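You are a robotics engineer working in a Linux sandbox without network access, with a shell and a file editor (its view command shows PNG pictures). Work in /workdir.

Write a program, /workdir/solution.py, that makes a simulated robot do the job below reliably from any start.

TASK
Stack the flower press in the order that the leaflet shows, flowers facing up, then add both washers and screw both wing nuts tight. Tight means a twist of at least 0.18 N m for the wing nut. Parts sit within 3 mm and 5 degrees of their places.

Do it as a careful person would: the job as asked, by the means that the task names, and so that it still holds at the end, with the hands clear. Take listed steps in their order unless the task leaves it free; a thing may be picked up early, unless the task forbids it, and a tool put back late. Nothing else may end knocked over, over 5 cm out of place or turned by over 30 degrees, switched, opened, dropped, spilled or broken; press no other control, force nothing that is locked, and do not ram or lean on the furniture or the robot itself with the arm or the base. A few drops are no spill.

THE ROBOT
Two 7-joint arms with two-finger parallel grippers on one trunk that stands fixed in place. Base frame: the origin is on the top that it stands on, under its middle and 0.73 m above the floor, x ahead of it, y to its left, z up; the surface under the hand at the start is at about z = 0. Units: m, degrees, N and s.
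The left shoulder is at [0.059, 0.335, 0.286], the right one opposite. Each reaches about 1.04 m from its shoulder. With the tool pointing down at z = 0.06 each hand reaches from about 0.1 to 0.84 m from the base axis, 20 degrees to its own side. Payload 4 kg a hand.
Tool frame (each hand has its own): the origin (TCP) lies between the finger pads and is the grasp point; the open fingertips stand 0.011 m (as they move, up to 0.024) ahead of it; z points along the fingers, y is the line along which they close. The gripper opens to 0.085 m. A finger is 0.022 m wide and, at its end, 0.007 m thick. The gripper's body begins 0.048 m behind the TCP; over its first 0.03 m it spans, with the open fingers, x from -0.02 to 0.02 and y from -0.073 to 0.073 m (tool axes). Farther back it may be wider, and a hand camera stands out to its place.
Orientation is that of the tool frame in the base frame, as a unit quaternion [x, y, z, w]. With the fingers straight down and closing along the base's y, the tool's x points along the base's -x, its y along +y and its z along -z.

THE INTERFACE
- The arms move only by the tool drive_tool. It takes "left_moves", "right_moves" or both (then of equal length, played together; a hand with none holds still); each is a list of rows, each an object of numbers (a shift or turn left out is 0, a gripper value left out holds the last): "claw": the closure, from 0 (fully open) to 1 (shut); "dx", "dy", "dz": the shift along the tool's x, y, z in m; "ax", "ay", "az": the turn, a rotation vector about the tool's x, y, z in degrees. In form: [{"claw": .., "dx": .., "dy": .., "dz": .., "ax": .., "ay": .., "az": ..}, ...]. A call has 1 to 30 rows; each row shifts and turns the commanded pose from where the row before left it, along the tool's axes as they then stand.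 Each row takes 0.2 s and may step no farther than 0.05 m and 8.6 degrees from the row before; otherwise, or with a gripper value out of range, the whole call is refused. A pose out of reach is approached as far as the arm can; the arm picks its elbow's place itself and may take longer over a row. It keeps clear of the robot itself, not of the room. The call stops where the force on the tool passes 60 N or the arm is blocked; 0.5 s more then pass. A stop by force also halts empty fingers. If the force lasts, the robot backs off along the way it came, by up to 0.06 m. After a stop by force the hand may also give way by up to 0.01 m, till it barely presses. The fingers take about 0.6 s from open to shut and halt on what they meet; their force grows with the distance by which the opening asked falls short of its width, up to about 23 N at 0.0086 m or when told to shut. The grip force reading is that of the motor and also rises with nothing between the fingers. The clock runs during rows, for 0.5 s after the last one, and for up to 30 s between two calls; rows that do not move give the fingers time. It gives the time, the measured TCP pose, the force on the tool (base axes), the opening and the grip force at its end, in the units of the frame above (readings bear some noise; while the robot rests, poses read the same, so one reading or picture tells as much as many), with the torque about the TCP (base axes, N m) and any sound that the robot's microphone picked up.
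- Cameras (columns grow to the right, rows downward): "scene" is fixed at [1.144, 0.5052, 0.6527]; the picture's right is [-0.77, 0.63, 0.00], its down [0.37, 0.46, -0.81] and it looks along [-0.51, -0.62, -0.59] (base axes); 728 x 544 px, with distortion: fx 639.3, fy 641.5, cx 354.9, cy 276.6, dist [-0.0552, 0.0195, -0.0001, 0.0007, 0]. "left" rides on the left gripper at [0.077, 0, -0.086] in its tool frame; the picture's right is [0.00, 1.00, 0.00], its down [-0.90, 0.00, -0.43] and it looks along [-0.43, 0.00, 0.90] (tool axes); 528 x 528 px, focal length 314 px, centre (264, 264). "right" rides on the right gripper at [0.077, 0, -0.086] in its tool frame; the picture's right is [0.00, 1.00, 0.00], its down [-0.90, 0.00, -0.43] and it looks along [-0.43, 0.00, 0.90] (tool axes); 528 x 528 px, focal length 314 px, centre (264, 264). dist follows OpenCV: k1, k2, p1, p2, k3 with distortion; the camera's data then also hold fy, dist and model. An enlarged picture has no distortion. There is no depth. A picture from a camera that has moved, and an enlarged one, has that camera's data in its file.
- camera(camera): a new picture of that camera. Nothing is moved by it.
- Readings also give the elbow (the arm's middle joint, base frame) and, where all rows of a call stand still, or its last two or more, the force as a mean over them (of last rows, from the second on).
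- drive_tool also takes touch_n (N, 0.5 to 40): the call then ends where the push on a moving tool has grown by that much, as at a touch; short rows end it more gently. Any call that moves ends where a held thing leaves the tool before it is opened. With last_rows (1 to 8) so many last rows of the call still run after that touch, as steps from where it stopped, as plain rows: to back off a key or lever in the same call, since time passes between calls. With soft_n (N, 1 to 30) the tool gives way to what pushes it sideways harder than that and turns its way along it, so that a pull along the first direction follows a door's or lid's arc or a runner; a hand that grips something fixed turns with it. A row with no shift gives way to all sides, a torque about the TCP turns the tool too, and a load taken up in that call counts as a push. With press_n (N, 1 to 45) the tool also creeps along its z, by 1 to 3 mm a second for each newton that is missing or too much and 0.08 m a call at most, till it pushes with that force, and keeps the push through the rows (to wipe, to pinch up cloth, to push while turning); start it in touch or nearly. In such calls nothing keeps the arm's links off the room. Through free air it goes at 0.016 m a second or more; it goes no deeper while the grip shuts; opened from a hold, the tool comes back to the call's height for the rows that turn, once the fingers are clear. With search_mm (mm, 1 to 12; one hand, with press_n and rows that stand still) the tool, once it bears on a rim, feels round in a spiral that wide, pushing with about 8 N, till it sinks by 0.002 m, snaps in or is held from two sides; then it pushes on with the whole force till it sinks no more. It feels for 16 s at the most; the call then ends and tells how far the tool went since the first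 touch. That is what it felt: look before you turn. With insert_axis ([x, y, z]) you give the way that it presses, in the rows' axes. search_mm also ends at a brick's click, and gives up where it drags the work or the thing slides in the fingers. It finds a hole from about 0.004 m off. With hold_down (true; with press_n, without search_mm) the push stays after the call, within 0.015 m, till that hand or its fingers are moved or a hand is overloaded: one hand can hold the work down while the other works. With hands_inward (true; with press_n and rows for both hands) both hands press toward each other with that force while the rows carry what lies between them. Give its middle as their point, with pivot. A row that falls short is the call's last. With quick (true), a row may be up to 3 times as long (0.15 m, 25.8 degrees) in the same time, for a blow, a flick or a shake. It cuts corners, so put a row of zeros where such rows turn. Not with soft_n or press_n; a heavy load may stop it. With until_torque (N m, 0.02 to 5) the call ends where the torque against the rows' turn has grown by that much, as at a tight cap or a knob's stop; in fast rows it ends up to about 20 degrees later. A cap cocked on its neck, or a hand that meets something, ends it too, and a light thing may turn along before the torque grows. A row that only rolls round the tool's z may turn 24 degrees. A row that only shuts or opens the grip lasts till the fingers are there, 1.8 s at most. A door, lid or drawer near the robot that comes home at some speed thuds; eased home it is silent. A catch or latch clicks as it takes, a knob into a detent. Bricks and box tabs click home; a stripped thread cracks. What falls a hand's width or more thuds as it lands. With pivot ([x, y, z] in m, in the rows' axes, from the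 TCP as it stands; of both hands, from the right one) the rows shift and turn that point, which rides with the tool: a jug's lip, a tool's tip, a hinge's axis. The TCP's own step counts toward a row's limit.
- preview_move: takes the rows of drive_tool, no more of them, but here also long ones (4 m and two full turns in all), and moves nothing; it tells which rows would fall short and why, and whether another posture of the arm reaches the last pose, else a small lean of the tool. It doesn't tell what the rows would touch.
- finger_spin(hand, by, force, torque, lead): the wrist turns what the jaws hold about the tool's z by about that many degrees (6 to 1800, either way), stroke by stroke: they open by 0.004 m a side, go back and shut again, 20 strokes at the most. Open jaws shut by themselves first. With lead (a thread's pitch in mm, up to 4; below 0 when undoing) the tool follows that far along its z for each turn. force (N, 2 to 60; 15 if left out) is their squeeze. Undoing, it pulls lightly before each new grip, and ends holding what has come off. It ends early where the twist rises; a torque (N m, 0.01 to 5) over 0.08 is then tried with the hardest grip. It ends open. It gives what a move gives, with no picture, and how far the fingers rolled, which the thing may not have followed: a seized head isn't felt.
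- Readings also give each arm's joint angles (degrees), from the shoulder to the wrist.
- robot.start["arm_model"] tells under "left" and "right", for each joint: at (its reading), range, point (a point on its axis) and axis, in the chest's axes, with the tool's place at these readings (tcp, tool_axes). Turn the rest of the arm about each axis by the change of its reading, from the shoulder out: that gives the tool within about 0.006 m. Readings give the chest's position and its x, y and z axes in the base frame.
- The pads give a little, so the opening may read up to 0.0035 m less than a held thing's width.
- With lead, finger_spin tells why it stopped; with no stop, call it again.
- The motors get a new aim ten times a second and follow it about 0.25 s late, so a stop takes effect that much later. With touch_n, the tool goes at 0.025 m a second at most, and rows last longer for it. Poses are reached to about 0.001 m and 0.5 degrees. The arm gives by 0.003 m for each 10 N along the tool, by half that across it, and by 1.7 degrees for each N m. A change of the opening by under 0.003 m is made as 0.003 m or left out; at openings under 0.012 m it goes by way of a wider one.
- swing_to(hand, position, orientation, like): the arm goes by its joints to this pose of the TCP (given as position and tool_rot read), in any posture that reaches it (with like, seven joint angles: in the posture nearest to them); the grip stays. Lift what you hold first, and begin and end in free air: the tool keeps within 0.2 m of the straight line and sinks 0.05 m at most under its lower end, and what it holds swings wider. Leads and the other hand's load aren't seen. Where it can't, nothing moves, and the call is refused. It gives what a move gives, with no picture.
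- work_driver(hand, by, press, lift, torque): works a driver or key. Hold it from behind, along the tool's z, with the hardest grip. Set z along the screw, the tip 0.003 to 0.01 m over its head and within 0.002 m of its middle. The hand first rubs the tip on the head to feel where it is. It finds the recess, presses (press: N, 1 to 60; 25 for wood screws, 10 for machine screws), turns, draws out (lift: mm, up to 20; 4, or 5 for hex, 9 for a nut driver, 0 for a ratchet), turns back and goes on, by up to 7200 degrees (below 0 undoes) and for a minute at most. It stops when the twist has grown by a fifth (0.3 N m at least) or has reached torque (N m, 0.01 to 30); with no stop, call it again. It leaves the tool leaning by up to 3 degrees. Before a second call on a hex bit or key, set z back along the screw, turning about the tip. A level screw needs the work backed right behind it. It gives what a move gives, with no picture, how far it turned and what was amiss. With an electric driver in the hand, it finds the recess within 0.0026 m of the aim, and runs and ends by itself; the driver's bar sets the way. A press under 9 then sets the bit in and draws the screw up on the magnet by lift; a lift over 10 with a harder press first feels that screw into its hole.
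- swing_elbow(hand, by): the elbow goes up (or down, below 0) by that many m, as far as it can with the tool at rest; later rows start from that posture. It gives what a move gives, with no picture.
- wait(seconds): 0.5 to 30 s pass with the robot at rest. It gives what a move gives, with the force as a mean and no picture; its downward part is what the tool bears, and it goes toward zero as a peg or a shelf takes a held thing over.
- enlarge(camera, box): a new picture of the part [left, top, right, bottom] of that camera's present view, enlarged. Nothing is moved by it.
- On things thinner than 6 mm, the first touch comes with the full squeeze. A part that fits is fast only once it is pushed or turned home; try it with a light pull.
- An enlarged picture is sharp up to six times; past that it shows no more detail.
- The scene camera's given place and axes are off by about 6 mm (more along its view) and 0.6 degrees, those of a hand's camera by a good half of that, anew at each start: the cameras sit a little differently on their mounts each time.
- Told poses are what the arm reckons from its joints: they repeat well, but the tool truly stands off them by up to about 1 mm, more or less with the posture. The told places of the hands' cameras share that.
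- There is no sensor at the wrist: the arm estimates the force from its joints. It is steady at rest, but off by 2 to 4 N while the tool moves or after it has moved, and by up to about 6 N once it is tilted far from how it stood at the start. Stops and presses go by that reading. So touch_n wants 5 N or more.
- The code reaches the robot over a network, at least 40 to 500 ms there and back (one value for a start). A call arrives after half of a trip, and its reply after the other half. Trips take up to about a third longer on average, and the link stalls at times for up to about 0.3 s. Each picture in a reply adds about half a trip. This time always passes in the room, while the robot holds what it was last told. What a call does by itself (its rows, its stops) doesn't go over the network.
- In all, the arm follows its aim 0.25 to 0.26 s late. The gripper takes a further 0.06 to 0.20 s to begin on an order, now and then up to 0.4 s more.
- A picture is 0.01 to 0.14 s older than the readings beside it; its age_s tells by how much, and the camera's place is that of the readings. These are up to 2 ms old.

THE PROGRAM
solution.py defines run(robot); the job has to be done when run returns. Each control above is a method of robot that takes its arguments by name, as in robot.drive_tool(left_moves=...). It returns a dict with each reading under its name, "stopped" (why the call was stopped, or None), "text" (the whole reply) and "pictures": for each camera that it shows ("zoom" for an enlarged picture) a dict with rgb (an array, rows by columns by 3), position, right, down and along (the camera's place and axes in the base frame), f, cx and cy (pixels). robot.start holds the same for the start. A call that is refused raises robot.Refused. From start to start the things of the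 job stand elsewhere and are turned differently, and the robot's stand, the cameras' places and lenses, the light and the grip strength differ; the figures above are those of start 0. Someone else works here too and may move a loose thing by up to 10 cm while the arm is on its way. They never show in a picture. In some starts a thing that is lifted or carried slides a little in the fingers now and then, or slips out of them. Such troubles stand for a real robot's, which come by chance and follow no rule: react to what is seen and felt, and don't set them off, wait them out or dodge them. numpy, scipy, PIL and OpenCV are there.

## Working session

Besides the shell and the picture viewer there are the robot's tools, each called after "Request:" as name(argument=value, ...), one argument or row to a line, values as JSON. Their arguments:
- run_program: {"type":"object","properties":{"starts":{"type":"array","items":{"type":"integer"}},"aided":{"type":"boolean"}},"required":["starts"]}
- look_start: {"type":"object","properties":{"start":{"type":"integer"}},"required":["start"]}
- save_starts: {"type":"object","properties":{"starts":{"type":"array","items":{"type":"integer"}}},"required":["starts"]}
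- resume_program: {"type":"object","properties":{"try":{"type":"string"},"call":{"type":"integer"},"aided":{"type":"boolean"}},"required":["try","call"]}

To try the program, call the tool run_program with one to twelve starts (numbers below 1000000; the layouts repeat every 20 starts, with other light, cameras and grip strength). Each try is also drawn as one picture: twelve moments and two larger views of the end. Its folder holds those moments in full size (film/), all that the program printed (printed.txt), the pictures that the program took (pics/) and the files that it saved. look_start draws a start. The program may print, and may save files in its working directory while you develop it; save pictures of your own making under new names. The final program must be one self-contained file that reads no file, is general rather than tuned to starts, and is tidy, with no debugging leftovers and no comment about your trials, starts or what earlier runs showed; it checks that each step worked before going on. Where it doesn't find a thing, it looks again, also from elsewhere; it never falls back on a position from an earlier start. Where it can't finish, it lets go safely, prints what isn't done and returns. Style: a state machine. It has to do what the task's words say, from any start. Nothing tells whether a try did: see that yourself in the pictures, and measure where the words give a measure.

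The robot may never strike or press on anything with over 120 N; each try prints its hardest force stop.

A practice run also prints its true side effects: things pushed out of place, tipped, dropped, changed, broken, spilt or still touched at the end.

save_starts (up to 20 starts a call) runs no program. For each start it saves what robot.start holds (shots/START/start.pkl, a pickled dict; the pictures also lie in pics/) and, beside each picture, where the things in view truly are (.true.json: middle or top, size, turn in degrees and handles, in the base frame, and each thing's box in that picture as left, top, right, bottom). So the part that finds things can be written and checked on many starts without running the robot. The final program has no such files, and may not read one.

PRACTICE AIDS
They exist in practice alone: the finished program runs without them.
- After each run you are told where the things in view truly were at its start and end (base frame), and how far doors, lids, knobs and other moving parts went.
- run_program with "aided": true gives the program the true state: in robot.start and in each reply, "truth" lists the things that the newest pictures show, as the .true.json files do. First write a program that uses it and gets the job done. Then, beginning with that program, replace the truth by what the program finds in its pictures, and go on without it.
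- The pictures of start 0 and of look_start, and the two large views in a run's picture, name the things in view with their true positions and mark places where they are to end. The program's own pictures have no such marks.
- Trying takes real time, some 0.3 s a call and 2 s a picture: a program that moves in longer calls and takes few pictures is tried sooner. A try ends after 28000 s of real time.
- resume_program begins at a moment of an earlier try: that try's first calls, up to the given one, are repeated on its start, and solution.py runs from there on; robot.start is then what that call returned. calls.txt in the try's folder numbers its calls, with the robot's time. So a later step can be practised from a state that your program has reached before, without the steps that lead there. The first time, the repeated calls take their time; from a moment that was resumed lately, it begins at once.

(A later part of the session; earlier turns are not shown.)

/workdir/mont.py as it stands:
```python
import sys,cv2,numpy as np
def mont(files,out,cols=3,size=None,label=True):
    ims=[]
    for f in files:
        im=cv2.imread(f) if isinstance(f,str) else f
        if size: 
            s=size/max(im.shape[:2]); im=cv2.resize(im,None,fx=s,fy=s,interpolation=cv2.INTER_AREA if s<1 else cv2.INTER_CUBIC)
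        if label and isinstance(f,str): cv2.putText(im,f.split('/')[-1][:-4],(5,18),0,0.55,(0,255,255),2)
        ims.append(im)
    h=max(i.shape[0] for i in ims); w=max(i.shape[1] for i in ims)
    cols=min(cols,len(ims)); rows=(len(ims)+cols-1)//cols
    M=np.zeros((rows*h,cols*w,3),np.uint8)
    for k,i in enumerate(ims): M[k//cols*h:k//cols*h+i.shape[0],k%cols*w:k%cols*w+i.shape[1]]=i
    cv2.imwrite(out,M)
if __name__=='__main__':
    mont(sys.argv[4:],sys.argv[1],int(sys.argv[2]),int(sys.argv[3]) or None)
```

```bash
cd /workdir && cut -c1-170 runs/028_start106/printed.txt | grep -v "^     q " | grep -v "stroke \[" | grep -v "holder \[" | grep -v "^     bear" | grep -v "^     stop" | head -330
```

```text
> find_workplace  t 0 n 0 cpu 1
> read_leaflet  t 10.8 n 5 cpu 2
     plan left [  0.297  -0.152   0.385  49.46  -10.   ] 0.565
     leaflet [-6.502  1.641 -4.041] [ 0.304 -0.132  0.002] 139.735 0.988
     board [0.44  0.02  0.008] 136.0 ['spacer', 'fern', 'spacer', 'poppy', 'spacer', 'marigold', 'spacer', 'lavender', 'spacer', 'lid']
> locate_press ('spacer', 0) t 17.4 n 7 cpu 3
     plan left [ 0.44   0.02   0.258 46.     0.   ] 0.699
     press [0.439 0.013 0.02 ] 135.108
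     stock spacer 529,104,17.0 y134 t1 s1.94 | lid 349,-77,26.5 y135 t0 s1.90 | spacer 216,174,15.8 y134 t1 s1.64 | spacer 600,-210,14.0 y136 t2 s1.58
> calibrate ('spacer', 0) t 20.8 n 9 cpu 5
     bolts [0.365 1.483] 130.749 135.093
     bolts [-0.019  5.981] 131.225 135.133
     bolts [ 5.945 -0.426] 130.808 135.076
     bolts [ 1.553 -4.398] 131.986 135.175
     calibrated left [ 0.252 -2.638 -2.96 ] [ 0.268 -0.047  0.006] 0.152 8 [0.442 0.018] 135.083
> calibrate ('spacer', 0) t 37.9 n 25 cpu 8
     bolts [1.423 0.173] 133.404 134.735
     bolts [-1.342 -0.922] 133.146 134.883
     bolts [-1.129  0.601] 133.751 134.885
     bolts [0.937 1.012] 133.237 134.881
     calibrated right [ 0.453 -2.231  1.204] [-0.293  0.019  0.016] 0.339 8 [0.442 0.018] 134.837
> take_plate ('spacer', 0) t 60.3 n 42 cpu 10
     plan right [  0.216   0.174   0.116 314.227   0.   ] 0.669
     stock spacer 221,179,18.7 y134 t0 s1.92 | marigold 161,119,17.3 y134 t0 s1.87 | fern 282,239,16.7 y137 t1 s1.74
     grip [  0.221   0.179   0.03  313.86    0.   ] 4 0.0
     grasp r p [221.7 178.1  29.8] [-45.9   0. ] err [ 0.4 -0.8  0. ] F [0.4, 0.4, 1.5] w 0.0547  
> thread_plate ('spacer', 0) t 71.1 n 48 cpu 12
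     plan right [  0.459   0.1     0.174 -44.924   0.252] 0.7
     bolts [-0.103  0.368] 131.741 134.819
     in hand [ 0.6  0.5 -0.4] [-1.1  0.1  0.2] 0.861
     entered [-0.  -0.2  0. ] [ 1.  -0.2 -0.1] 1.0
     down r p [443.2  16.6  42.5] [-45.2   0.2] err [-0.  -0.9 -0.1] F [1.2, -0.1, 0.8] w 0.0547  
> check_stack ('spacer', 0) t 85.3 n 63 cpu 12
     top spacer spacer 0.0 [-0.8  0.  -0.4] [-0.  -0.1 -0.2] 0.951
     STEP DONE 1 job64.pkl
> take_plate ('fern', 0) t 85.3 n 64 cpu 12
     plan right [  0.282   0.239   0.116 316.501   0.   ] 0.257
     stock fern 281,239,17.3 y136 t0 s2.08 | spacer 342,299,18.4 y133 t1 s1.59
     grip [  0.281   0.239   0.03  316.415   0.   ] 4 0.0
     grasp r p [281.4 238.3  29.8] [-43.5  -0.2] err [ 0.1 -0.5 -0.1] F [-1.2, 0.2, 0.8] w 0.0547  
> thread_plate ('fern', 0) t 96.5 n 70 cpu 13
     plan right [  0.46    0.099   0.174 -45.134  -0.22 ] 0.7
     bolts [ 0.22  -0.472] 131.661 134.775
     in hand [ 0.4  0.4 -0.4] [-0.2 -0.   0. ] 1.0
     entered [-0.  -0.   0.2] [-0.2 -0.1 -0. ] 1.0
     down r p [442.8  16.2  46.8] [-45.5  -0.1] err [-0.1 -1.1  0.2] F [0.2, 1.2, -0.5] w 0.0547  
> check_stack ('fern', 0) t 110.3 n 83 cpu 14
     top fern fern 0.0 [-1.5 -0.   0.5] [-0.1  0.2  0.2] 0.944
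     STEP DONE 2 job84.pkl
> take_plate ('spacer', 0) t 110.3 n 84 cpu 14
     plan left [  0.529   0.104   0.116 314.109   0.   ] 0.639
     stock spacer 532,108,18.6 y134 t1 s1.92
     grip [  0.532   0.108   0.03  314.082   0.   ] 5 0.0
     grasp l p [532.3 108.   30.2] [-45.8  -0.1] err [0.  0.1 0.5] F [-0.5, -0.7, -0.1] w 0.0547  
> thread_plate ('spacer', 0) t 132.4 n 92 cpu 15
     plan left [  0.46    0.1     0.174 -45.103   0.4  ] 0.7
     bolts [ 0.352 -0.459] 132.073 134.903
     in hand [ 0.2 -0.4  0.4] [1.1 0.2 0.1] 0.973
     entered [ 0.1  0.1 -0.1] [-0.8  0.   0. ] 1.0
     down l p [442.6  17.4  48.8] [-45.2   0. ] err [ 0.2  0.3 -0.3] F [-0.6, 0.1, -0.9] w 0.0547  
> check_stack ('spacer', 0) t 143.4 n 105 cpu 16
     top spacer spacer 0.0 [ 0.1  0.1 -0.5] [-0.1 -0.4 -0. ] 0.951
     STEP DONE 3 job106.pkl
> search ('poppy', 0) t 143.4 n 106 cpu 16
     plan right [ 0.282  0.173  0.258 46.     0.   ] 0.601
     stock marigold 162,120,18.1 y134 t0 s2.06 | lid 351,-71,27.5 y135 t0 s1.76 | spacer 342,299,19.2 y133 t0 s1.61
     plan right [ 0.598 -0.133  0.258 46.     0.   ] 0.7
     stock spacer 603,-203,18.7 y136 t1 s2.01 | lavender 543,-262,18.7 y136 t2 s1.97 | poppy 663,-143,18.7 y133 t1 s1.94 | spacer 723,-83,18.5 y133 t0 s1.91 | lid 352,-71
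> take_plate ('poppy', 0) t 158.0 n 111 cpu 20
     plan right [  0.663  -0.143   0.116 132.808   0.   ] 0.115
     stock poppy 663,-143,17.7 y133 t0 s2.02 | spacer 603,-203,19.5 y136 t0 s1.70 | spacer 723,-83,18.8 y133 t0 s1.66
     grip [  0.663  -0.143   0.03  132.872   0.   ] 3 0.0
     grasp r p [ 662.6 -142.8   30.9] [132.7  -0.1] err [-0.4  0.   0.5] F [0.1, 0.2, 1.1] w 0.0547  
> thread_plate ('poppy', 0) t 171.2 n 117 cpu 21
     plan right [  0.425  -0.064   0.174 134.746   0.006] 0.699
     bolts [0.128 0.169] 131.781 134.622
     in hand [-0.2  0.  -0.8] [ 0.9 -0.1  0. ] 0.976
     entered [0.1 0.  0.2] [ 0.5  0.1 -0. ] 1.0
     down r p [442.5  17.6  53.3] [134.7  -0.1] err [0.2 0.  0.2] F [1.1, 0.6, 0.3] w 0.0547  
> check_stack ('poppy', 0) t 186.7 n 132 cpu 22
     top poppy poppy 0.0 [ 0.2  0.  -0.1] [0.1 0.1 0.1] 0.958
     STEP DONE 4 job133.pkl
> take_plate ('spacer', 0) t 186.7 n 133 cpu 22
     plan right [  0.603  -0.203   0.116 136.303   0.   ] 0.621
     stock spacer 603,-203,18.6 y136 t1 s1.90
     grip [  0.603  -0.203   0.03  136.412   0.   ] 3 0.0
     grasp r p [ 602.4 -203.2   30.2] [136.5   0.1] err [-0.5 -0.   0.5] F [-0.6, 0.9, 0.3] w 0.0547  
> thread_plate ('spacer', 0) t 196.9 n 139 cpu 23
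     plan right [  0.425  -0.064   0.174 134.671   0.5  ] 0.7
     bolts [-0.327  0.171] 131.793 134.729
     in hand [ 0.7  0.3 -0.1] [ 0.5 -0.3 -0.1] 1.0
     entered [ 0.1 -0.  -0.1] [ 0.  -0.3  0.1] 1.0
     down r p [442.4  17.3  56.2] [135.1   0.3] err [-0.3  0.1  0.6] F [-1.4, -0.1, 0.6] w 0.0547  
> check_stack ('spacer', 0) t 209.7 n 152 cpu 23
     top spacer spacer 0.0 [ 0.3  0.3 -0.7] [0.1 0.1 0.3] 0.938
     STEP DONE 5 job153.pkl
> take_plate ('marigold', 0) t 209.7 n 153 cpu 23
     plan right [  0.161   0.12    0.116 133.942   0.   ] 0.7
     stock marigold 161,119,17.8 y134 t0 s2.05
     grip [  0.161   0.119   0.03  133.859   0.   ] 4 0.0
     grasp r p [161.4 118.2  31.2] [134.   -0.1] err [ 0.5 -0.4  0.8] F [0.8, 0.8, 1.5] w 0.0547  
> thread_plate ('marigold', 0) t 220.7 n 159 cpu 25
     plan right [  0.425  -0.064   0.174 134.864   0.136] 0.7
     bolts [ 0.266 -0.144] 131.913 134.709
     in hand [-0.2 -0.3 -0.8] [ 0.3 -0.1  0. ] 0.978
     entered [0.  0.1 0.1] [-0.9 -0.4  0. ] 0.989
     down r p [443.1  16.8  59.7] [134.8   0.2] err [ 0.  -0.2  0.1] F [0.1, 1.0, -0.3] w 0.0547  
> check_stack ('marigold', 0) t 235.3 n 173 cpu 25
     top marigold marigold 0.0 [ 0.5  0.4 -0.2] [ 0.1  0.2 -0.1] 0.965
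     STEP DONE 6 job174.pkl
> take_plate ('spacer', 0) t 235.3 n 174 cpu 25
     plan left [  0.346   0.295   0.116 312.83  -18.   ] 0.171
     stock spacer 341,299,18.4 y133 t0 s1.83
     grip [  0.345   0.295   0.031 313.088 -18.   ] 4 0.0
     grasp l p [345.2 295.2  31.9] [-47.  -18.1] err [-0.   0.7  0.6] F [-1.4, -0.8, -0.6] w 0.0547  
> thread_plate ('spacer', 0) t 255.2 n 182 cpu 27
     plan left [  0.49    0.069   0.18  -45.369 -17.752] 0.7
     bolts [-0.047 -0.037] 132.214 134.952
     in hand [-1.5 -1.2  2.2] [0.  0.9 0.2] 0.858
     entered [ 1.3  0.5 -1.6] [ 0.2 -0.9 -0.4] 0.95
     down l p [445.5  14.2  63.8] [-45.4 -18.5] err [ 0.4  0.2 -0.1] F [-0.7, 0.0, -1.2] w 0.0547  
> check_stack ('spacer', 0) t 268.9 n 198 cpu 27
     top spacer spacer 0.0 [ 0.9  0.2 -0.9] [-0.  -0.3 -0.4] 0.958
     STEP DONE 7 job199.pkl
> take_plate ('lavender', 0) t 268.9 n 199 cpu 27
     plan right [  0.543  -0.262   0.116 316.056   0.   ] 0.624
     stock lavender 543,-263,17.3 y136 t0 s2.10
     grip [  0.543  -0.263   0.03  316.39    0.   ] 4 0.0
     grasp r p [ 543.7 -263.    30.8] [-43.6  -0.1] err [0.2 0.5 0.9] F [-0.8, 0.0, 3.3] w 0.0547  
> thread_plate ('lavender', 0) t 285.6 n 206 cpu 28
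     plan right [  0.461   0.099   0.174 -45.02   -0.087] 0.7
     bolts [-0.323  0.718] 131.646 134.561
     in hand [ 0.7 -0.3 -0.4] [-0.7 -0.1 -0.1] 1.0
     entered [0.  0.  0.2] [-0.1  0.1  0. ] 1.0
     down r p [443.3  17.9  66.2] [-45.2  -0.1] err [0.4 0.1 0.1] F [-0.2, 0.5, 1.3] w 0.0547  
> check_stack ('lavender', 0) t 298.8 n 221 cpu 29
     top lavender lavender 0.0 [-0.7 -0.8 -0.5] [-0.3  0.3  0.1] 0.958
     STEP DONE 8 job222.pkl
> take_plate ('spacer', 0) t 298.8 n 222 cpu 29
     plan left [  0.719  -0.078   0.116 312.849  20.   ] -1.065
     stock spacer 723,-83,18.0 y133 t1 s1.87
     grip [  0.718  -0.078   0.031 313.074  20.   ] 4 0.0
     grasp l p [717.3 -78.4  31.6] [-47.3  19.9] err [-1.  -0.1  0.6] F [0.5, 0.2, -0.6] w 0.0547  
> put_down ('spacer', 0) t 321.5 n 230 cpu 32
     plan left [  0.537  -0.259   0.116 -43.998  20.575] 0.273
Setback: the spacer slipped out of the fingers.
> recover ('spacer', 0) t 325.3 n 231 cpu 34
> revisit_press ('spacer', 0) t 326.3 n 232 cpu 34
     plan left [  0.411   0.05    0.164 314.561   0.   ] 0.742
> check_stack ('spacer', 0) t 328.9 n 233 cpu 34
     top spacer lavender 0.0 [-1.  -0.3 -4.4] [-0.  -0.2  0.3] 0.958
     top lavender lavender 0.0 [-1.  -0.3 -0.4] [-0.1 -0.3  0.3] 0.958
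> search ('spacer', 0) t 328.9 n 234 cpu 34
     plan right [ 0.536 -0.259  0.258 46.     0.   ] 0.577
     stock spacer 567,-239,18.7 y135 t1 s1.96 | spacer 482,-382,71.5 y139 t8 s1.23
> take_plate ('spacer', 0) t 338.6 n 237 cpu 40
     plan right [  0.567  -0.239   0.116 315.371   0.   ] 0.744
     stock spacer 567,-240,18.4 y135 t0 s1.94
     grip [  0.567  -0.24    0.03  315.312   0.   ] 4 0.0
     grasp r p [ 567.5 -239.9   29.9] [-44.7   0. ] err [-0.   0.2  0.4] F [0.2, -0.9, -0.2] w 0.0547  
> thread_plate ('spacer', 0) t 357.5 n 243 cpu 44
     plan right [  0.46    0.1     0.174 -45.418   0.223] 0.767
     bolts [-0.172  0.045] 131.661 134.541
     in hand [ 0.7  0.1 -3.2] [-0.4  0.1 -0.1] 1.0
     entered [ 0.1 -0.1  0.1] [ 0.6 -0.  -0. ] 0.965
     down r p [442.1  17.4  68.4] [-45.5  -0.1] err [-0.7 -0.5 -0.3] F [0.2, 0.3, 1.4] w 0.0547  
> check_stack ('spacer', 0) t 370.6 n 258 cpu 44
     top spacer spacer 0.0 [-0.3  0.5 -1.5] [-0.1 -0.4 -0.2] 0.924
     STEP DONE 9 job259.pkl
> take_plate ('lid', 0) t 370.6 n 259 cpu 44
     plan right [  0.352  -0.071   0.116 314.841   0.   ] 0.658
     stock lid 352,-72,26.2 y135 t0 s1.91
     grip [  0.352  -0.072   0.036 314.922   0.   ] 5 0.0
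     grasp r p [352.7 -72.2  36.4] [-45.  -0.] err [0.4 0.1 0.1] F [-0.4, 0.2, -1.4] w 0.0547  
> thread_plate ('lid', 0) t 379.8 n 265 cpu 45
     plan right [  0.46    0.099   0.174 -45.409   0.011] 0.7
     bolts [0.209 0.228] 131.702 134.489
     in hand [ 0.6 -0.4  0.1] [ 0.2  0.1 -0. ] 0.987
     entered [ 0.  -0.1 -0.1] [ 0.3 -0.  -0. ] 1.0
     down r p [443.7  17.8  75.7] [-45.5  -0.3] err [ 0.6 -0.2 -0.4] F [-0.4, 0.1, 0.5] w 0.0547  
> check_stack ('lid', 0) t 390.6 n 278 cpu 46
     top lid lid 0.0 [-0.7 -0.5 -1.2] [-0.3 -0.2 -0.1] 0.986
     STEP DONE 10 job279.pkl
> search ('washer', 1) t 390.6 n 279 cpu 46
     plan right [ 0.44   0.02   0.258 46.     0.   ] 0.677
     stock washer 581,-35,15.0 y0 t0 s0.78 | washer 389,157,15.0 y0 t0 s0.68
> take_washer ('washer', 1) t 394.0 n 281 cpu 46
     plan left [ 0.581 -0.035  0.116 40.     0.   ] 1.343
     stock washer 579,-36,15.0 y0 t0 s0.75
     washer [ 0.58  -0.036  0.015] 0.909 [ 0.58  -0.035  0.017] 0.133 1.0
     plan left [ 0.58  -0.035  0.116 50.     0.   ] 1.426
     grasp l p [580.4 -35.4  36.3] [49.8  0.1] err [-0.1  0.1 -0.1] F [-0.7, 1.2, -0.6] w 0.018  
> thread_washer ('washer', 1) t 413.7 n 292 cpu 47
     plan left [ 0.379  0.044  0.116 49.902  0.104] 0.7
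     bolt [-0.375 -0.415]
     in hand [ 0.3 -0.1  1.1] [-0.3 -0.4  0. ] 0.918
     entered l p [396.4  65.6  88.7] [49.9 -0.2] err [-1.5  0.3 -0.1] F [-1.8, 0.4, -0.3] w 0.018  
     in hand [ 0.9 -0.   1.2] [-0.2 -0.  -0. ] 0.803
> check_washer ('washer', 1) t 424.8 n 302 cpu 47
     bolt [0.273 0.088]
     washer on the lid [0.042 0.557] 1.087
     STEP DONE 11 job303.pkl
> take_washer ('washer', -1) t 424.8 n 303 cpu 47
     plan left [ 0.389  0.157  0.116 50.     0.   ] 1.184
     stock washer 388,155,15.0 y0 t0 s0.78
     washer [0.388 0.155 0.015] 0.947 [0.389 0.155 0.017] 0.131 1.0
     plan left [ 0.389  0.155  0.116 50.     0.   ] 1.323
     grasp l p [388.4 155.4  35.2] [49.9 -0.2] err [-0.7 -0.   0.1] F [-0.5, 0.8, -0.3] w 0.0177  
> thread_washer ('washer', -1) t 435.8 n 314 cpu 48
     plan left [ 0.47  -0.05   0.116 49.903 -0.201] 0.7
     bolt [0.021 0.133]
     in hand [0.7 0.5 1. ] [ 0.4 -0.5 -0. ] 0.933
     entered l p [489.1 -29.1  87.7] [50.3 -0.7] err [-0.1  0.5 -0.5] F [-0.8, 1.4, -0.4] w 0.0177  
     in hand [ 1.6 -0.   1.5] [-0.   5.8 -0. ] 0.667
> check_washer ('washer', -1) t 444.9 n 324 cpu 48
     bolt [ 0.263 -0.058]
     washer on the lid [0.517 0.164] 1.123
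     STEP DONE 12 job325.pkl
> search ('nut', 1) t 444.9 n 325 cpu 48
     plan right [ 0.282  0.173  0.258 46.     0.   ] 0.613
     stock nut 239,4,14.7 y170 t90 s0.57
> take_nut ('nut', 1) t 458.3 n 329 cpu 52
     plan right [  0.239   0.004   0.116 350.      0.   ] -0.071
     stock nut 239,4,14.7 y170 t90 s0.57
     nut [0.238 0.003 0.011] 172.091 88.863 -0.305 0.929
     plan right [  0.238   0.004   0.116 352.091   0.   ] -0.066
> shift_nut ('nut', 1) t 474.4 n 336 cpu 56
     grasp r p [238.2   3.3  32.8] [-7.6  0.1] err [-0.6 -0.6  0.1] F [0.6, 0.2, 1.3] w 0.0184  
> put_down ('nut', 1) t 477.1 n 338 cpu 56
     plan right [ 0.308  0.013  0.116 -7.567  0.122] 0.431
     put down r p [308.1  12.8  32.9] [-7.6  0.1] err [0. 0. 0.] F [-0.2, 1.2, 2.4] w 0.0184 stopped in row 1 (right hand): the force on the tool changed by as much as wa
> take_nut ('nut', 1) t 483.4 n 343 cpu 56
     plan right [ 0.307  0.008  0.116 82.455  0.   ] 1.677
     stock nut 309,13,15.2 y162 t119 s0.69
     nut [0.309 0.011 0.01 ] 171.822 86.947 -0.351 0.971
     plan right [ 0.308  0.006  0.116 82.968  0.   ] 1.387
> stand_nut ('nut', 1) t 497.4 n 352 cpu 61
     wedged r p [308.    5.8  37.9] [83.4 -0.2] err [-0.2  0.   0.6] F [-0.8, 0.0, 2.7] w 0.0128  
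> take_nut ('nut', 1) t 506.4 n 358 cpu 61
     plan right [ 0.308  0.006  0.116 82.968  0.   ] 1.387
     stock nut 307,-8,17.0 y80 t0 s0.54
     nut [ 0.307 -0.009  0.017] 76.222 0.764 0.012 0.849
     plan right [ 0.307 -0.009  0.116 76.222  0.   ] 1.237
> lift_nut ('nut', 1) t 519.0 n 367 cpu 66
     grasp r p [307.   -8.7  35.4] [76.2  0. ] err [-0.8  0.1  0.4] F [0.1, 0.9, 0.1] w 0.0136  
> start_nut ('nut', 1) t 522.1 n 369 cpu 66
     plan right [  0.401   0.037   0.127 100.      0.   ] 0.694
     bolt [-0.53  -0.185]
     in hand [-0.5  0.  -0.4] [-0.1  0.1  0.3] 1.0
     nut on the bolt [ 0.088 -0.255 -2.601]
     started r p [395.4  65.5  97.9] [-80.   -0.6] err [-0.6  0.5  3.1] F [-2.2, 0.2, 3.9] w 0.0136  
> screw_nut ('nut', 1) t 539.8 n 380 cpu 66
     nut on bolt [0.115 0.194 5.114] 100.554 0.455
     plan right [  0.396   0.065   0.122 100.554   0.   ] 0.7
> screw_nut ('nut', 1) t 577.6 n 395 cpu 67
     nut on bolt [-0.119  0.914  3.348] 121.954 1.268
     plan right [  0.396   0.066   0.122 121.954   0.   ] 0.695
> screw_nut ('nut', 1) t 613.9 n 410 cpu 68
     nut on bolt [-0.304  1.217  1.702] 143.586 1.361
     plan right [  0.396   0.067   0.122 143.586   0.   ] 0.695
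> screw_nut ('nut', 1) t 634.6 n 419 cpu 69
     nut on bolt [0.166 0.176 0.886] 147.5 1.466
> hold_press ('nut', 1) t 634.6 n 420 cpu 70
     plan right [  0.456  -0.033   0.131 270.    -55.   ] 0.668
     touch r p [455.5 -33.6  86.4] [-89.8 -55.1] err [0. 0. 0.] F [-0.4, -1.1, 1.7] w 0.0 stopped in row 1 (right hand): the force on the tool changed by as much as was a
     plan left [ 0.396  0.068  0.122 80.     0.   ] 0.632
> tighten_nut ('nut', 1) t 654.7 n 429 cpu 72
     nut on bolt [-0.054  0.026  0.415] 147.488 1.797
     plan left [  0.396   0.068   0.122 327.488   0.   ] 0.296
> tighten_nut ('nut', 1) t 674.1 n 441 cpu 73
     nut on bolt [-0.255 -0.426  0.165] 148.248 0.568
     plan left [  0.395   0.067   0.122 328.248   0.   ] 0.365
> tighten_nut ('nut', 1) t 691.2 n 453 cpu 74
     nut on bolt [-0.164 -0.245 -0.37 ] 149.27 0.579
     plan left [  0.395   0.067   0.122 329.27    0.   ] 0.418
> tighten_nut ('nut', 1) t 707.6 n 465 cpu 75
     nut on bolt [ 0.27   0.248 -0.936] 150.939 1.073
     plan left [  0.395   0.067   0.122 330.939   0.   ] 0.498
> tighten_nut ('nut', 1) t 723.1 n 477 cpu 76
     nut on bolt [ 0.325  0.795 -1.413] 175.531 1.432
     plan left [  0.396   0.068   0.122 355.531   0.   ] 0.694
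> check_nut ('nut', 1) t 732.2 n 484 cpu 77
     nut on bolt [ 6.619  3.921 -1.548] 171.088 1.044
     STEP DONE 13 job489.pkl
> locate_press ('nut', -1) t 744.8 n 489 cpu 79
     plan right [ 0.449  0.025  0.258 46.     0.   ] 0.666
     press [0.444 0.021 0.063] 127.693
     stock nut 477,-94,17.0 y72 t0 s0.45
> take_nut ('nut', -1) t 749.0 n 491 cpu 83
     plan right [ 0.477 -0.094  0.116 72.     0.   ] 1.148
     stock nut 476,-94,14.7 y-86 t90 s0.60
     nut [ 0.476 -0.097  0.008] -87.569 90.974 -0.279 0.922
     plan right [ 0.476 -0.097  0.116 92.431  0.   ] 0.094
> shift_nut ('nut', -1) t 764.5 n 498 cpu 87
     grasp r p [475.9 -96.9  33.1] [92.3 -0.2] err [0.2 0.1 0.2] F [0.1, -1.0, 0.7] w 0.018  
> put_down ('nut', -1) t 767.4 n 500 cpu 87
     plan right [ 0.516 -0.107  0.116 92.269 -0.162] 0.408
     put down r p [ 516.6 -107.2   32.8] [92.3  0. ] err [0. 0. 0.] F [0.0, -0.6, 1.1] w 0.018 stopped in row 1 (right hand): the force on the tool changed by as much as 
> take_nut ('nut', -1) t 773.3 n 505 cpu 87
     plan right [   0.521   -0.106    0.116 -177.853    0.   ] 1.537
     stock nut 516,-104,15.2 y-86 t119 s0.68
     nut [ 0.518 -0.104  0.012] -86.506 87.189 -0.337 0.913
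     plan right [   0.523   -0.104    0.116 -175.499    0.   ] 1.105
> stand_nut ('nut', -1) t 799.8 n 516 cpu 92
     wedged r p [ 522.8 -104.6   37.5] [-175.4    0. ] err [ 0.4 -0.4  0.6] F [-0.2, -2.7, 3.2] w 0.0128  
> take_nut ('nut', -1) t 808.5 n 522 cpu 92
     plan right [   0.523   -0.104    0.116 -175.499    0.   ] 1.105
     stock nut 533,-103,17.0 y24 t0 s0.38
     nut [ 0.535 -0.101  0.017] 25.499 0.925 -0.01 0.596
> search ('nut', -1) t 809.9 n 525 cpu 95
     plan right [ 0.598 -0.133  0.258 46.     0.   ] 0.665
     stock 
     plan right [ 0.44   0.02   0.258 46.     0.   ] 0.7
     stock 
     plan right [ 0.282  0.173  0.258 46.     0.   ] 0.7
     stock 
Setback: no nut is in sight.
> recover ('nut', -1) t 830.4 n 531 cpu 108
> revisit_press ('nut', -1) t 836.6 n 532 cpu 108
     plan left [  0.485  -0.032   0.122 340.      0.   ] 0.689
> screw_nut ('nut', -1) t 850.1 n 535 cpu 108
     bolt [-0.991 -0.285]
> search ('nut', -1) t 850.1 n 537 cpu 109
     plan right [   0.282    0.173    0.258 -134.       0.   ] 0.531
     stock 
     plan right [ 0.714 -0.136  0.253 46.    12.   ] 0.325
     stock 
     plan left [   0.53     0.114    0.258 -134.       0.   ] 0.773
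     stock nut 534,-102,17.0 y32 t0 s0.62
> take_nut ('nut', -1) t 889.8 n 546 cpu 120
```

View /workdir/runs/028_start106/film.png

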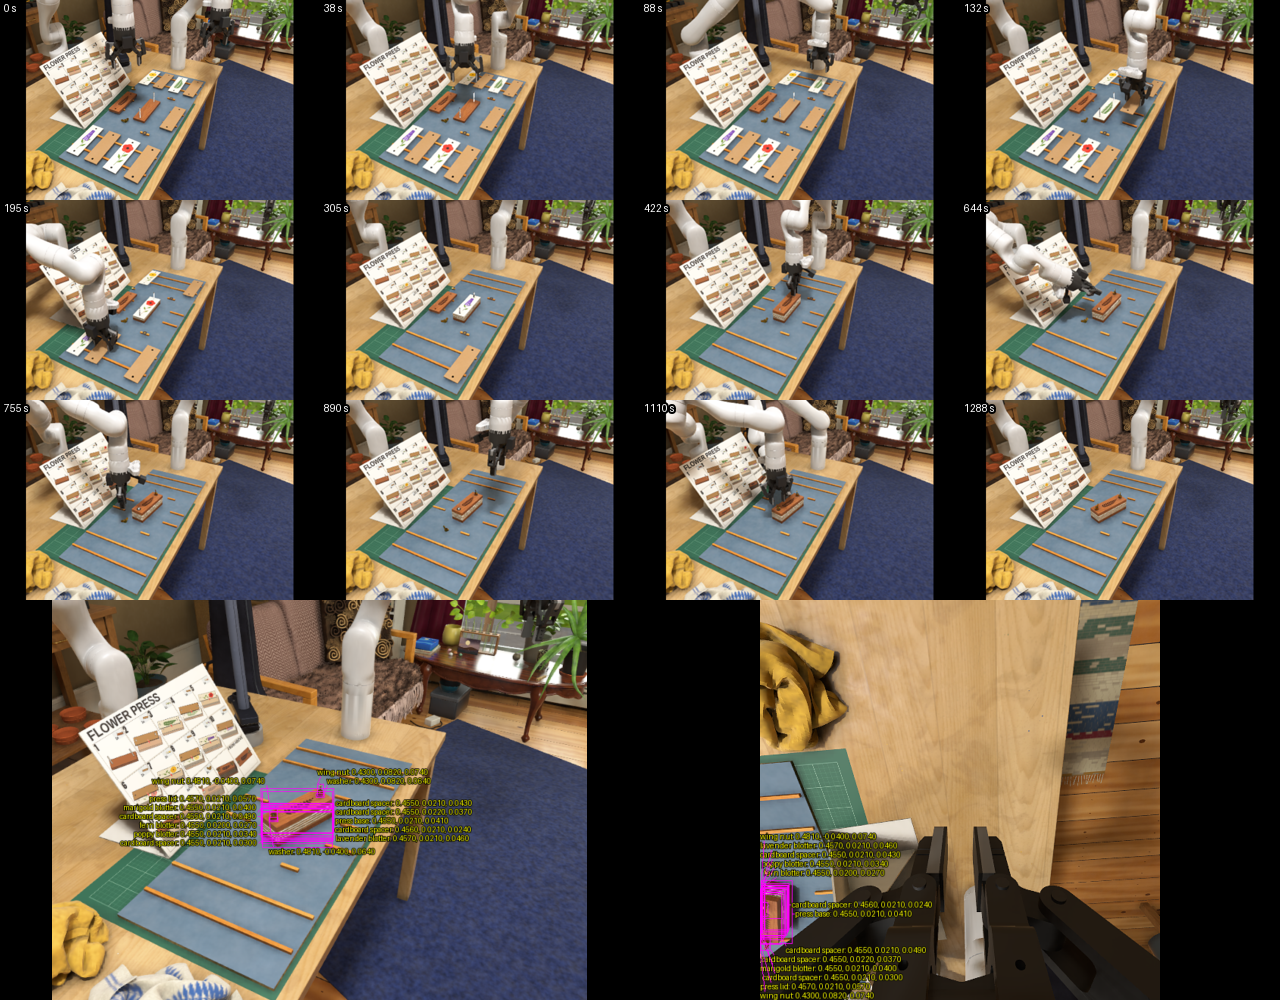

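```bash
cd /workdir && cut -c1-170 runs/028_start106/printed.txt | grep -v "^     q " | grep -v "stroke \[" | grep -v "^     bear" | grep -v "^     stop" | sed -n '/n 546 cpu/,$p' | grep -v "w 13.6   holder" | head -70; grep -n "holder" runs/028_start106/printed.txt | grep -v "w 13.6" | cut -c1-150; ls runs/028_start106/pics/*.png | wc -l; grep -E "^(52[0-9]) " runs/028_start106/calls.txt; ls runs/028_start106/pics | grep png | tail -42 | tr '\n' ' '; stat -c '%y %n' runs/028_start106/job64.pkl runs/028_start106/job718.pkl runs/028_start106/solution.py runs/028_start106/film.png
```

```text
> take_nut ('nut', -1) t 889.8 n 546 cpu 120
     plan left [  0.534  -0.102   0.116 212.      0.   ] 1.255
     stock nut 535,-101,17.0 y32 t0 s0.49
     nut [ 0.535 -0.101  0.017] 26.351 1.534 -0.019 0.765
     plan left [  0.535  -0.101   0.116 206.351   0.   ] 1.177
> lift_nut ('nut', -1) t 903.0 n 553 cpu 123
     grasp l p [ 535.  -100.4   34.9] [-153.8   -0.1] err [-0.3  1.3  0.2] F [-1.0, 0.7, -0.3] w 0.0136  
> start_nut ('nut', -1) t 906.7 n 555 cpu 123
     plan left [  0.457  -0.023   0.127 340.      0.   ] 0.731
     bolt [-0.095  0.061]
     in hand [-0.4  0.7  0.3] [-0.8 -0.6 -0.3] 0.982
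     nut on the bolt [-0.308 -0.026 -2.902]
     started l p [484.  -32.4  97.5] [159.7  -0.2] err [ 0.1 -0.3  3.5] F [-2.8, 1.5, 4.7] w 0.0136  
> screw_nut ('nut', -1) t 925.2 n 564 cpu 123
     nut on bolt [-0.333 -0.293  5.045] 159.721 0.663
     plan left [  0.483  -0.032   0.122 339.721   0.   ] 0.765
> screw_nut ('nut', -1) t 976.9 n 581 cpu 125
     nut on bolt [ 1.55  -0.366  3.511] 167.408 0.706
     plan left [  0.485  -0.033   0.122 347.408   0.   ] 0.745
> screw_nut ('nut', -1) t 1032.7 n 598 cpu 126
     nut on bolt [ 1.113 -1.034  1.521] 8.897 0.931
     plan left [ 0.486 -0.034  0.122  8.897  0.   ] 0.692
> screw_nut ('nut', -1) t 1060.1 n 606 cpu 127
     nut on bolt [ 0.014 -0.412  1.13 ] 9.545 0.562
> hold_press ('nut', -1) t 1060.1 n 607 cpu 128
     plan left [  0.395   0.031   0.131 195.    -55.   ] 0.952
     touch l p [394.2  31.6  85.4] [-165.1  -55.1] err [0. 0. 0.] F [-3.7, 0.6, 0.1] w 0.0 stopped in row 1 (left hand): the force on the tool changed by as much as was a
     plan right [  0.486  -0.034   0.122 180.      0.   ] 0.518
> tighten_nut ('nut', -1) t 1080.5 n 615 cpu 129
     nut on bolt [0.181 0.251 1.417] 8.832 1.614
     plan right [  0.486  -0.034   0.122 188.832   0.   ] 0.649
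> tighten_nut ('nut', -1) t 1097.5 n 627 cpu 130
     nut on bolt [-0.326 -0.113  0.913] 10.296 0.602
     plan right [  0.486  -0.034   0.122 190.296   0.   ] 0.66
> tighten_nut ('nut', -1) t 1123.8 n 640 cpu 133
     nut on bolt [ 0.194 -0.369  0.38 ] 11.363 0.585
     plan right [  0.486  -0.034   0.122 191.363   0.   ] 0.685
> tighten_nut ('nut', -1) t 1149.0 n 653 cpu 134
     nut on bolt [ 0.053 -0.235 -0.165] 12.607 0.377
     plan right [  0.486  -0.035   0.122 192.607   0.   ] 0.709
> tighten_nut ('nut', -1) t 1174.5 n 666 cpu 136
     nut on bolt [-0.306  0.078 -0.592] 14.253 0.865
     plan right [  0.486  -0.034   0.122 194.253   0.   ] 0.713
> tighten_nut ('nut', -1) t 1191.3 n 678 cpu 137
     nut on bolt [-0.311 -0.157 -1.065] 18.376 1.645
     plan right [  0.485  -0.035   0.122 198.376   0.   ] 0.621
     [484.6 -33.5  92.1] az 131 F [0.4, 1.8, 0.1] Tz 0.25 w 12.4   holder [394.8  32.4  84.6] [-3.4, 0.4, 20.8]
     [481.6 -37.4  91.8] az 112 F [-5.8, -6.9, 2.5] Tz 1.62 w 18.9   holder [397.1  35.9  84.4] [-0.5, 5.0, 20.0]
> check_nut ('nut', -1) t 1203.5 n 687 cpu 138
     nut on bolt [-6.632 -3.362 -1.33 ] 148.482 3.601
     STEP DONE 14 job691.pkl
> locate_press ('nut', 1) t 1212.3 n 691 cpu 140
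     plan left [   0.438    0.014    0.258 -134.       0.   ] 0.692
     press [0.452 0.02  0.062] 118.414
     stock 
> revisit_press ('nut', 1) t 1226.7 n 695 cpu 145
     plan left [  0.421   0.079   0.122 340.      0.   ] 0.671
> screw_nut ('nut', 1) t 1235.1 n 696 cpu 145
     nut on bolt [-1.616 -0.123 -0.336] 161.864 0.53
> hold_press ('nut', 1) t 1235.1 n 697 cpu 146
     plan right [  0.449  -0.035   0.131 255.    -55.   ] 0.201
     touch r p [448.5 -35.6  85.1] [-104.9  -54.9] err [0. 0. 0.] F [-2.2, -2.2, 1.0] w 0.0 stopped in row 1 (right hand): the force on the tool changed by as much as was
     plan left [ 0.419  0.078  0.122 80.     0.   ] 0.638
> tighten_nut ('nut', 1) t 1258.6 n 707 cpu 147
     nut on bolt [-0.048 -0.184 -2.297] 160.854 1.424
     plan left [  0.419   0.078   0.122 340.854   0.   ] 0.675
     [418.5  79.6  91.9] az -41 F [-2.5, 1.2, -0.5] Tz 0.25 w 12.8   holder [448.4 -35.1  84.5] [-3.8, -3.2, 24.0]
     [425.7  82.1  92.9] az -61 F [7.3, 4.1, -1.6] Tz 1.68 w 18.9   holder [447.9 -35.1  84.7] [-4.2, -4.7, 25.6]
> check_nut ('nut', 1) t 1270.3 n 714 cpu 148
     nut on bolt [10.48   4.048 -2.   ] 156.268 1.283
398:     [395.7  67.9  91.3] az 152 F [-1.6, 0.5, -0.6] Tz 0.49 w 12.8   holder [456.5 -33.4  85.1] [-0.4, -2.2, 22.8]
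403:     [395.4  68.2  91.4] az -27 F [-1.5, -0.8, 0.0] Tz 0.16 w 12.4   holder [456.5 -33.2  85.1] [-0.5, -2.2, 23.1]
404:     [400.5  72.1  91.8] az -46 F [3.4, 3.5, -0.8] Tz 1.59 w 19.2   holder [456.4 -33.5  85.2] [-0.8, -2.0, 23.5]
596:     [484.6 -33.5  92.1] az 131 F [0.4, 1.8, 0.1] Tz 0.25 w 12.4   holder [394.8  32.4  84.6] [-3.4, 0.4, 20.8]
597:     [481.6 -37.4  91.8] az 112 F [-5.8, -6.9, 2.5] Tz 1.62 w 18.9   holder [397.1  35.9  84.4] [-0.5, 5.0, 20.0]
630:     [418.5  79.6  91.9] az -41 F [-2.5, 1.2, -0.5] Tz 0.25 w 12.8   holder [448.4 -35.1  84.5] [-3.8, -3.2, 24.0]
631:     [425.7  82.1  92.9] az -61 F [7.3, 4.1, -1.6] Tz 1.68 w 18.9   holder [447.9 -35.1  84.7] [-4.2, -4.7, 25.6]
170
520 806.4 s drive_tool
521 807.4 s drive_tool
522 808.5 s drive_tool
523 809.9 s drive_tool
524 810.0 s camera
525 811.6 s enlarge
526 817.3 s drive_tool
527 817.5 s camera
528 823.8 s drive_tool
529 824.0 s camera
457_zoom.png 466_zoom.png 477_zoom.png 489_zoom.png 502_zoom.png 514_zoom.png 527_zoom.png 534_zoom.png 540_right.png 543_right.png 544_zoom.png 557_right.png 558_zoom.png 575_right.png 576_zoom.png 578_right.png 580_right.png 582_right.png 588_zoom.png 589_zoom.png 593_right.png 595_right.png 599_left.png 601_left.png 602_zoom.png 610_zoom.png 611_zoom.png 618_zoom.png 636_zoom.png 654_zoom.png 663_zoom.png 672_zoom.png 684_zoom.png 698_zoom.png 711_zoom.png 725_zoom.png 737_zoom.png 746_zoom.png 753_left.png 756_zoom.png 767_zoom.png 774_zoom.png 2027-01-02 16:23:22.974030889 +0000 runs/028_start106/job64.pkl
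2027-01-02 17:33:12.311052241 +0000 runs/028_start106/job718.pkl
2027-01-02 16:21:31.133015211 +0000 runs/028_start106/solution.py
1970-01-01 00:00:00.000000000 +0000 runs/028_start106/film.png
```

```bash
cd /workdir && stat -c '%y %n' runs/028_start106/job*.pkl | sort | cut -c12-19,36-; for n in 64 84 106 133 153 174 199 222 259 279 303 325 489 691 718; do grep -E "^$n " runs/028_start106/calls.txt; done | tr '\n' ';'; echo; sed -n 380,420p runs/028_start106/calls.txt | tr '\n' ';'; echo; sed -n 564,640p runs/028_start106/calls.txt | tr '\n' ';'; cd runs/028_start106/pics; stat -c '%y %n' *.png | tail -45 | cut -c12-19,36- | tr '\n' ';'; cd /workdir; python mont.py /tmp/m.png 4 400 runs/028_start106/pics/{576_zoom,602_zoom,558_zoom,544_zoom}.png
```

```text
16:23:22 runs/028_start106/job64.pkl
16:23:58 runs/028_start106/job84.pkl
16:24:38 runs/028_start106/job106.pkl
16:25:32 runs/028_start106/job133.pkl
16:26:06 runs/028_start106/job153.pkl
16:26:46 runs/028_start106/job174.pkl
16:27:39 runs/028_start106/job199.pkl
16:28:27 runs/028_start106/job222.pkl
16:30:14 runs/028_start106/job259.pkl
16:30:50 runs/028_start106/job279.pkl
16:31:41 runs/028_start106/job303.pkl
16:32:18 runs/028_start106/job325.pkl
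16:56:52 runs/028_start106/job489.pkl
17:28:13 runs/028_start106/job691.pkl
17:33:12 runs/028_start106/job718.pkl
64 85.5 s camera;84 110.5 s camera;106 143.6 s camera;133 186.9 s camera;153 209.8 s camera;174 235.4 s camera;199 269.0 s camera;222 299.0 s camera;259 370.8 s camera;279 390.8 s camera;303 425.0 s enlarge;325 445.1 s enlarge;489 744.8 s drive_tool;691 1212.3 s drive_tool;718 1277.3 s drive_tool;
380 539.8 s drive_tool;381 539.9 s enlarge;382 542.0 s drive_tool;383 543.9 s drive_tool;384 546.9 s drive_tool;385 550.8 s drive_tool;386 552.7 s drive_tool;387 555.7 s drive_tool;388 559.5 s drive_tool;389 561.5 s drive_tool;390 564.5 s drive_tool;391 568.2 s drive_tool;392 569.6 s drive_tool;393 572.7 s drive_tool;394 576.7 s drive_tool;395 577.6 s drive_tool;396 577.8 s enlarge;397 580.2 s drive_tool;398 581.7 s drive_tool;399 584.7 s drive_tool;400 588.6 s drive_tool;401 590.0 s drive_tool;402 592.9 s drive_tool;403 596.6 s drive_tool;404 598.0 s drive_tool;405 601.0 s drive_tool;406 604.7 s drive_tool;407 606.2 s drive_tool;408 609.2 s drive_tool;409 613.1 s drive_tool;410 613.9 s drive_tool;411 614.1 s enlarge;412 616.6 s drive_tool;413 618.5 s drive_tool;414 621.5 s drive_tool;415 625.4 s drive_tool;416 626.8 s drive_tool;417 629.8 s drive_tool;418 633.7 s drive_tool;419 634.6 s drive_tool;420 634.8 s enlarge;
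564 925.2 s drive_tool;565 925.3 s enlarge;566 930.6 s drive_tool;567 936.3 s swing_to;568 940.6 s drive_tool;569 942.6 s drive_tool;570 946.4 s drive_tool;571 950.2 s drive_tool;572 951.7 s drive_tool;573 954.9 s drive_tool;574 958.9 s drive_tool;575 960.3 s drive_tool;576 963.5 s drive_tool;577 967.5 s drive_tool;578 969.0 s drive_tool;579 972.0 s drive_tool;580 975.9 s drive_tool;581 976.9 s drive_tool;582 977.1 s enlarge;583 983.1 s drive_tool;584 990.1 s swing_to;585 994.9 s drive_tool;586 996.8 s drive_tool;587 1000.6 s drive_tool;588 1004.5 s drive_tool;589 1007.2 s drive_tool;590 1010.6 s drive_tool;591 1014.2 s drive_tool;592 1015.6 s drive_tool;593 1018.7 s drive_tool;594 1022.6 s drive_tool;595 1024.1 s drive_tool;596 1027.1 s drive_tool;597 1031.8 s drive_tool;598 1032.7 s drive_tool;599 1032.9 s enlarge;600 1038.6 s drive_tool;601 1045.6 s swing_to;602 1049.7 s drive_tool;603 1051.6 s drive_tool;604 1055.3 s drive_tool;605 1059.3 s drive_tool;606 1060.1 s drive_tool;607 1060.3 s enlarge;608 1067.7 s drive_tool;609 1068.6 s drive_tool;610 1069.9 s drive_tool;611 1070.7 s drive_tool;612 1071.6 s drive_tool;613 1072.4 s drive_tool;614 1073.3 s drive_tool;615 1080.5 s drive_tool;616 1080.7 s enlarge;617 1082.9 s drive_tool;618 1085.4 s drive_tool;619 1086.4 s drive_tool;620 1087.3 s drive_tool;621 1088.3 s drive_tool;622 1089.2 s drive_tool;623 1090.2 s drive_tool;624 1091.2 s drive_tool;625 1092.1 s drive_tool;626 1093.0 s drive_tool;627 1097.5 s drive_tool;628 1097.7 s enlarge;629 1104.4 s drive_tool;630 1110.0 s drive_tool;631 1112.6 s drive_tool;632 1113.6 s drive_tool;633 1114.5 s drive_tool;634 1115.4 s drive_tool;635 1116.3 s drive_tool;636 1117.2 s drive_tool;637 1118.1 s drive_tool;638 1119.1 s drive_tool;639 1120.0 s drive_tool;640 1123.8 s drive_tool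;00:00:00 415_zoom.png;00:00:00 424_zoom.png;00:00:00 441_zoom.png;00:00:00 457_zoom.png;00:00:00 466_zoom.png;00:00:00 477_zoom.png;00:00:00 489_zoom.png;00:00:00 502_zoom.png;00:00:00 514_zoom.png;00:00:00 527_zoom.png;00:00:00 534_zoom.png;00:00:00 540_right.png;00:00:00 543_right.png;00:00:00 544_zoom.png;00:00:00 557_right.png;00:00:00 558_zoom.png;00:00:00 575_right.png;00:00:00 576_zoom.png;00:00:00 578_right.png;00:00:00 580_right.png;00:00:00 582_right.png;00:00:00 588_zoom.png;00:00:00 589_zoom.png;00:00:00 593_right.png;00:00:00 595_right.png;00:00:00 599_left.png;00:00:00 601_left.png;00:00:00 602_zoom.png;00:00:00 610_zoom.png;00:00:00 611_zoom.png;00:00:00 618_zoom.png;00:00:00 636_zoom.png;00:00:00 654_zoom.png;00:00:00 663_zoom.png;00:00:00 672_zoom.png;00:00:00 684_zoom.png;00:00:00 698_zoom.png;00:00:00 711_zoom.png;00:00:00 725_zoom.png;00:00:00 737_zoom.png;00:00:00 746_zoom.png;00:00:00 753_left.png;00:00:00 756_zoom.png;00:00:00 767_zoom.png;00:00:00 774_zoom.png;
```

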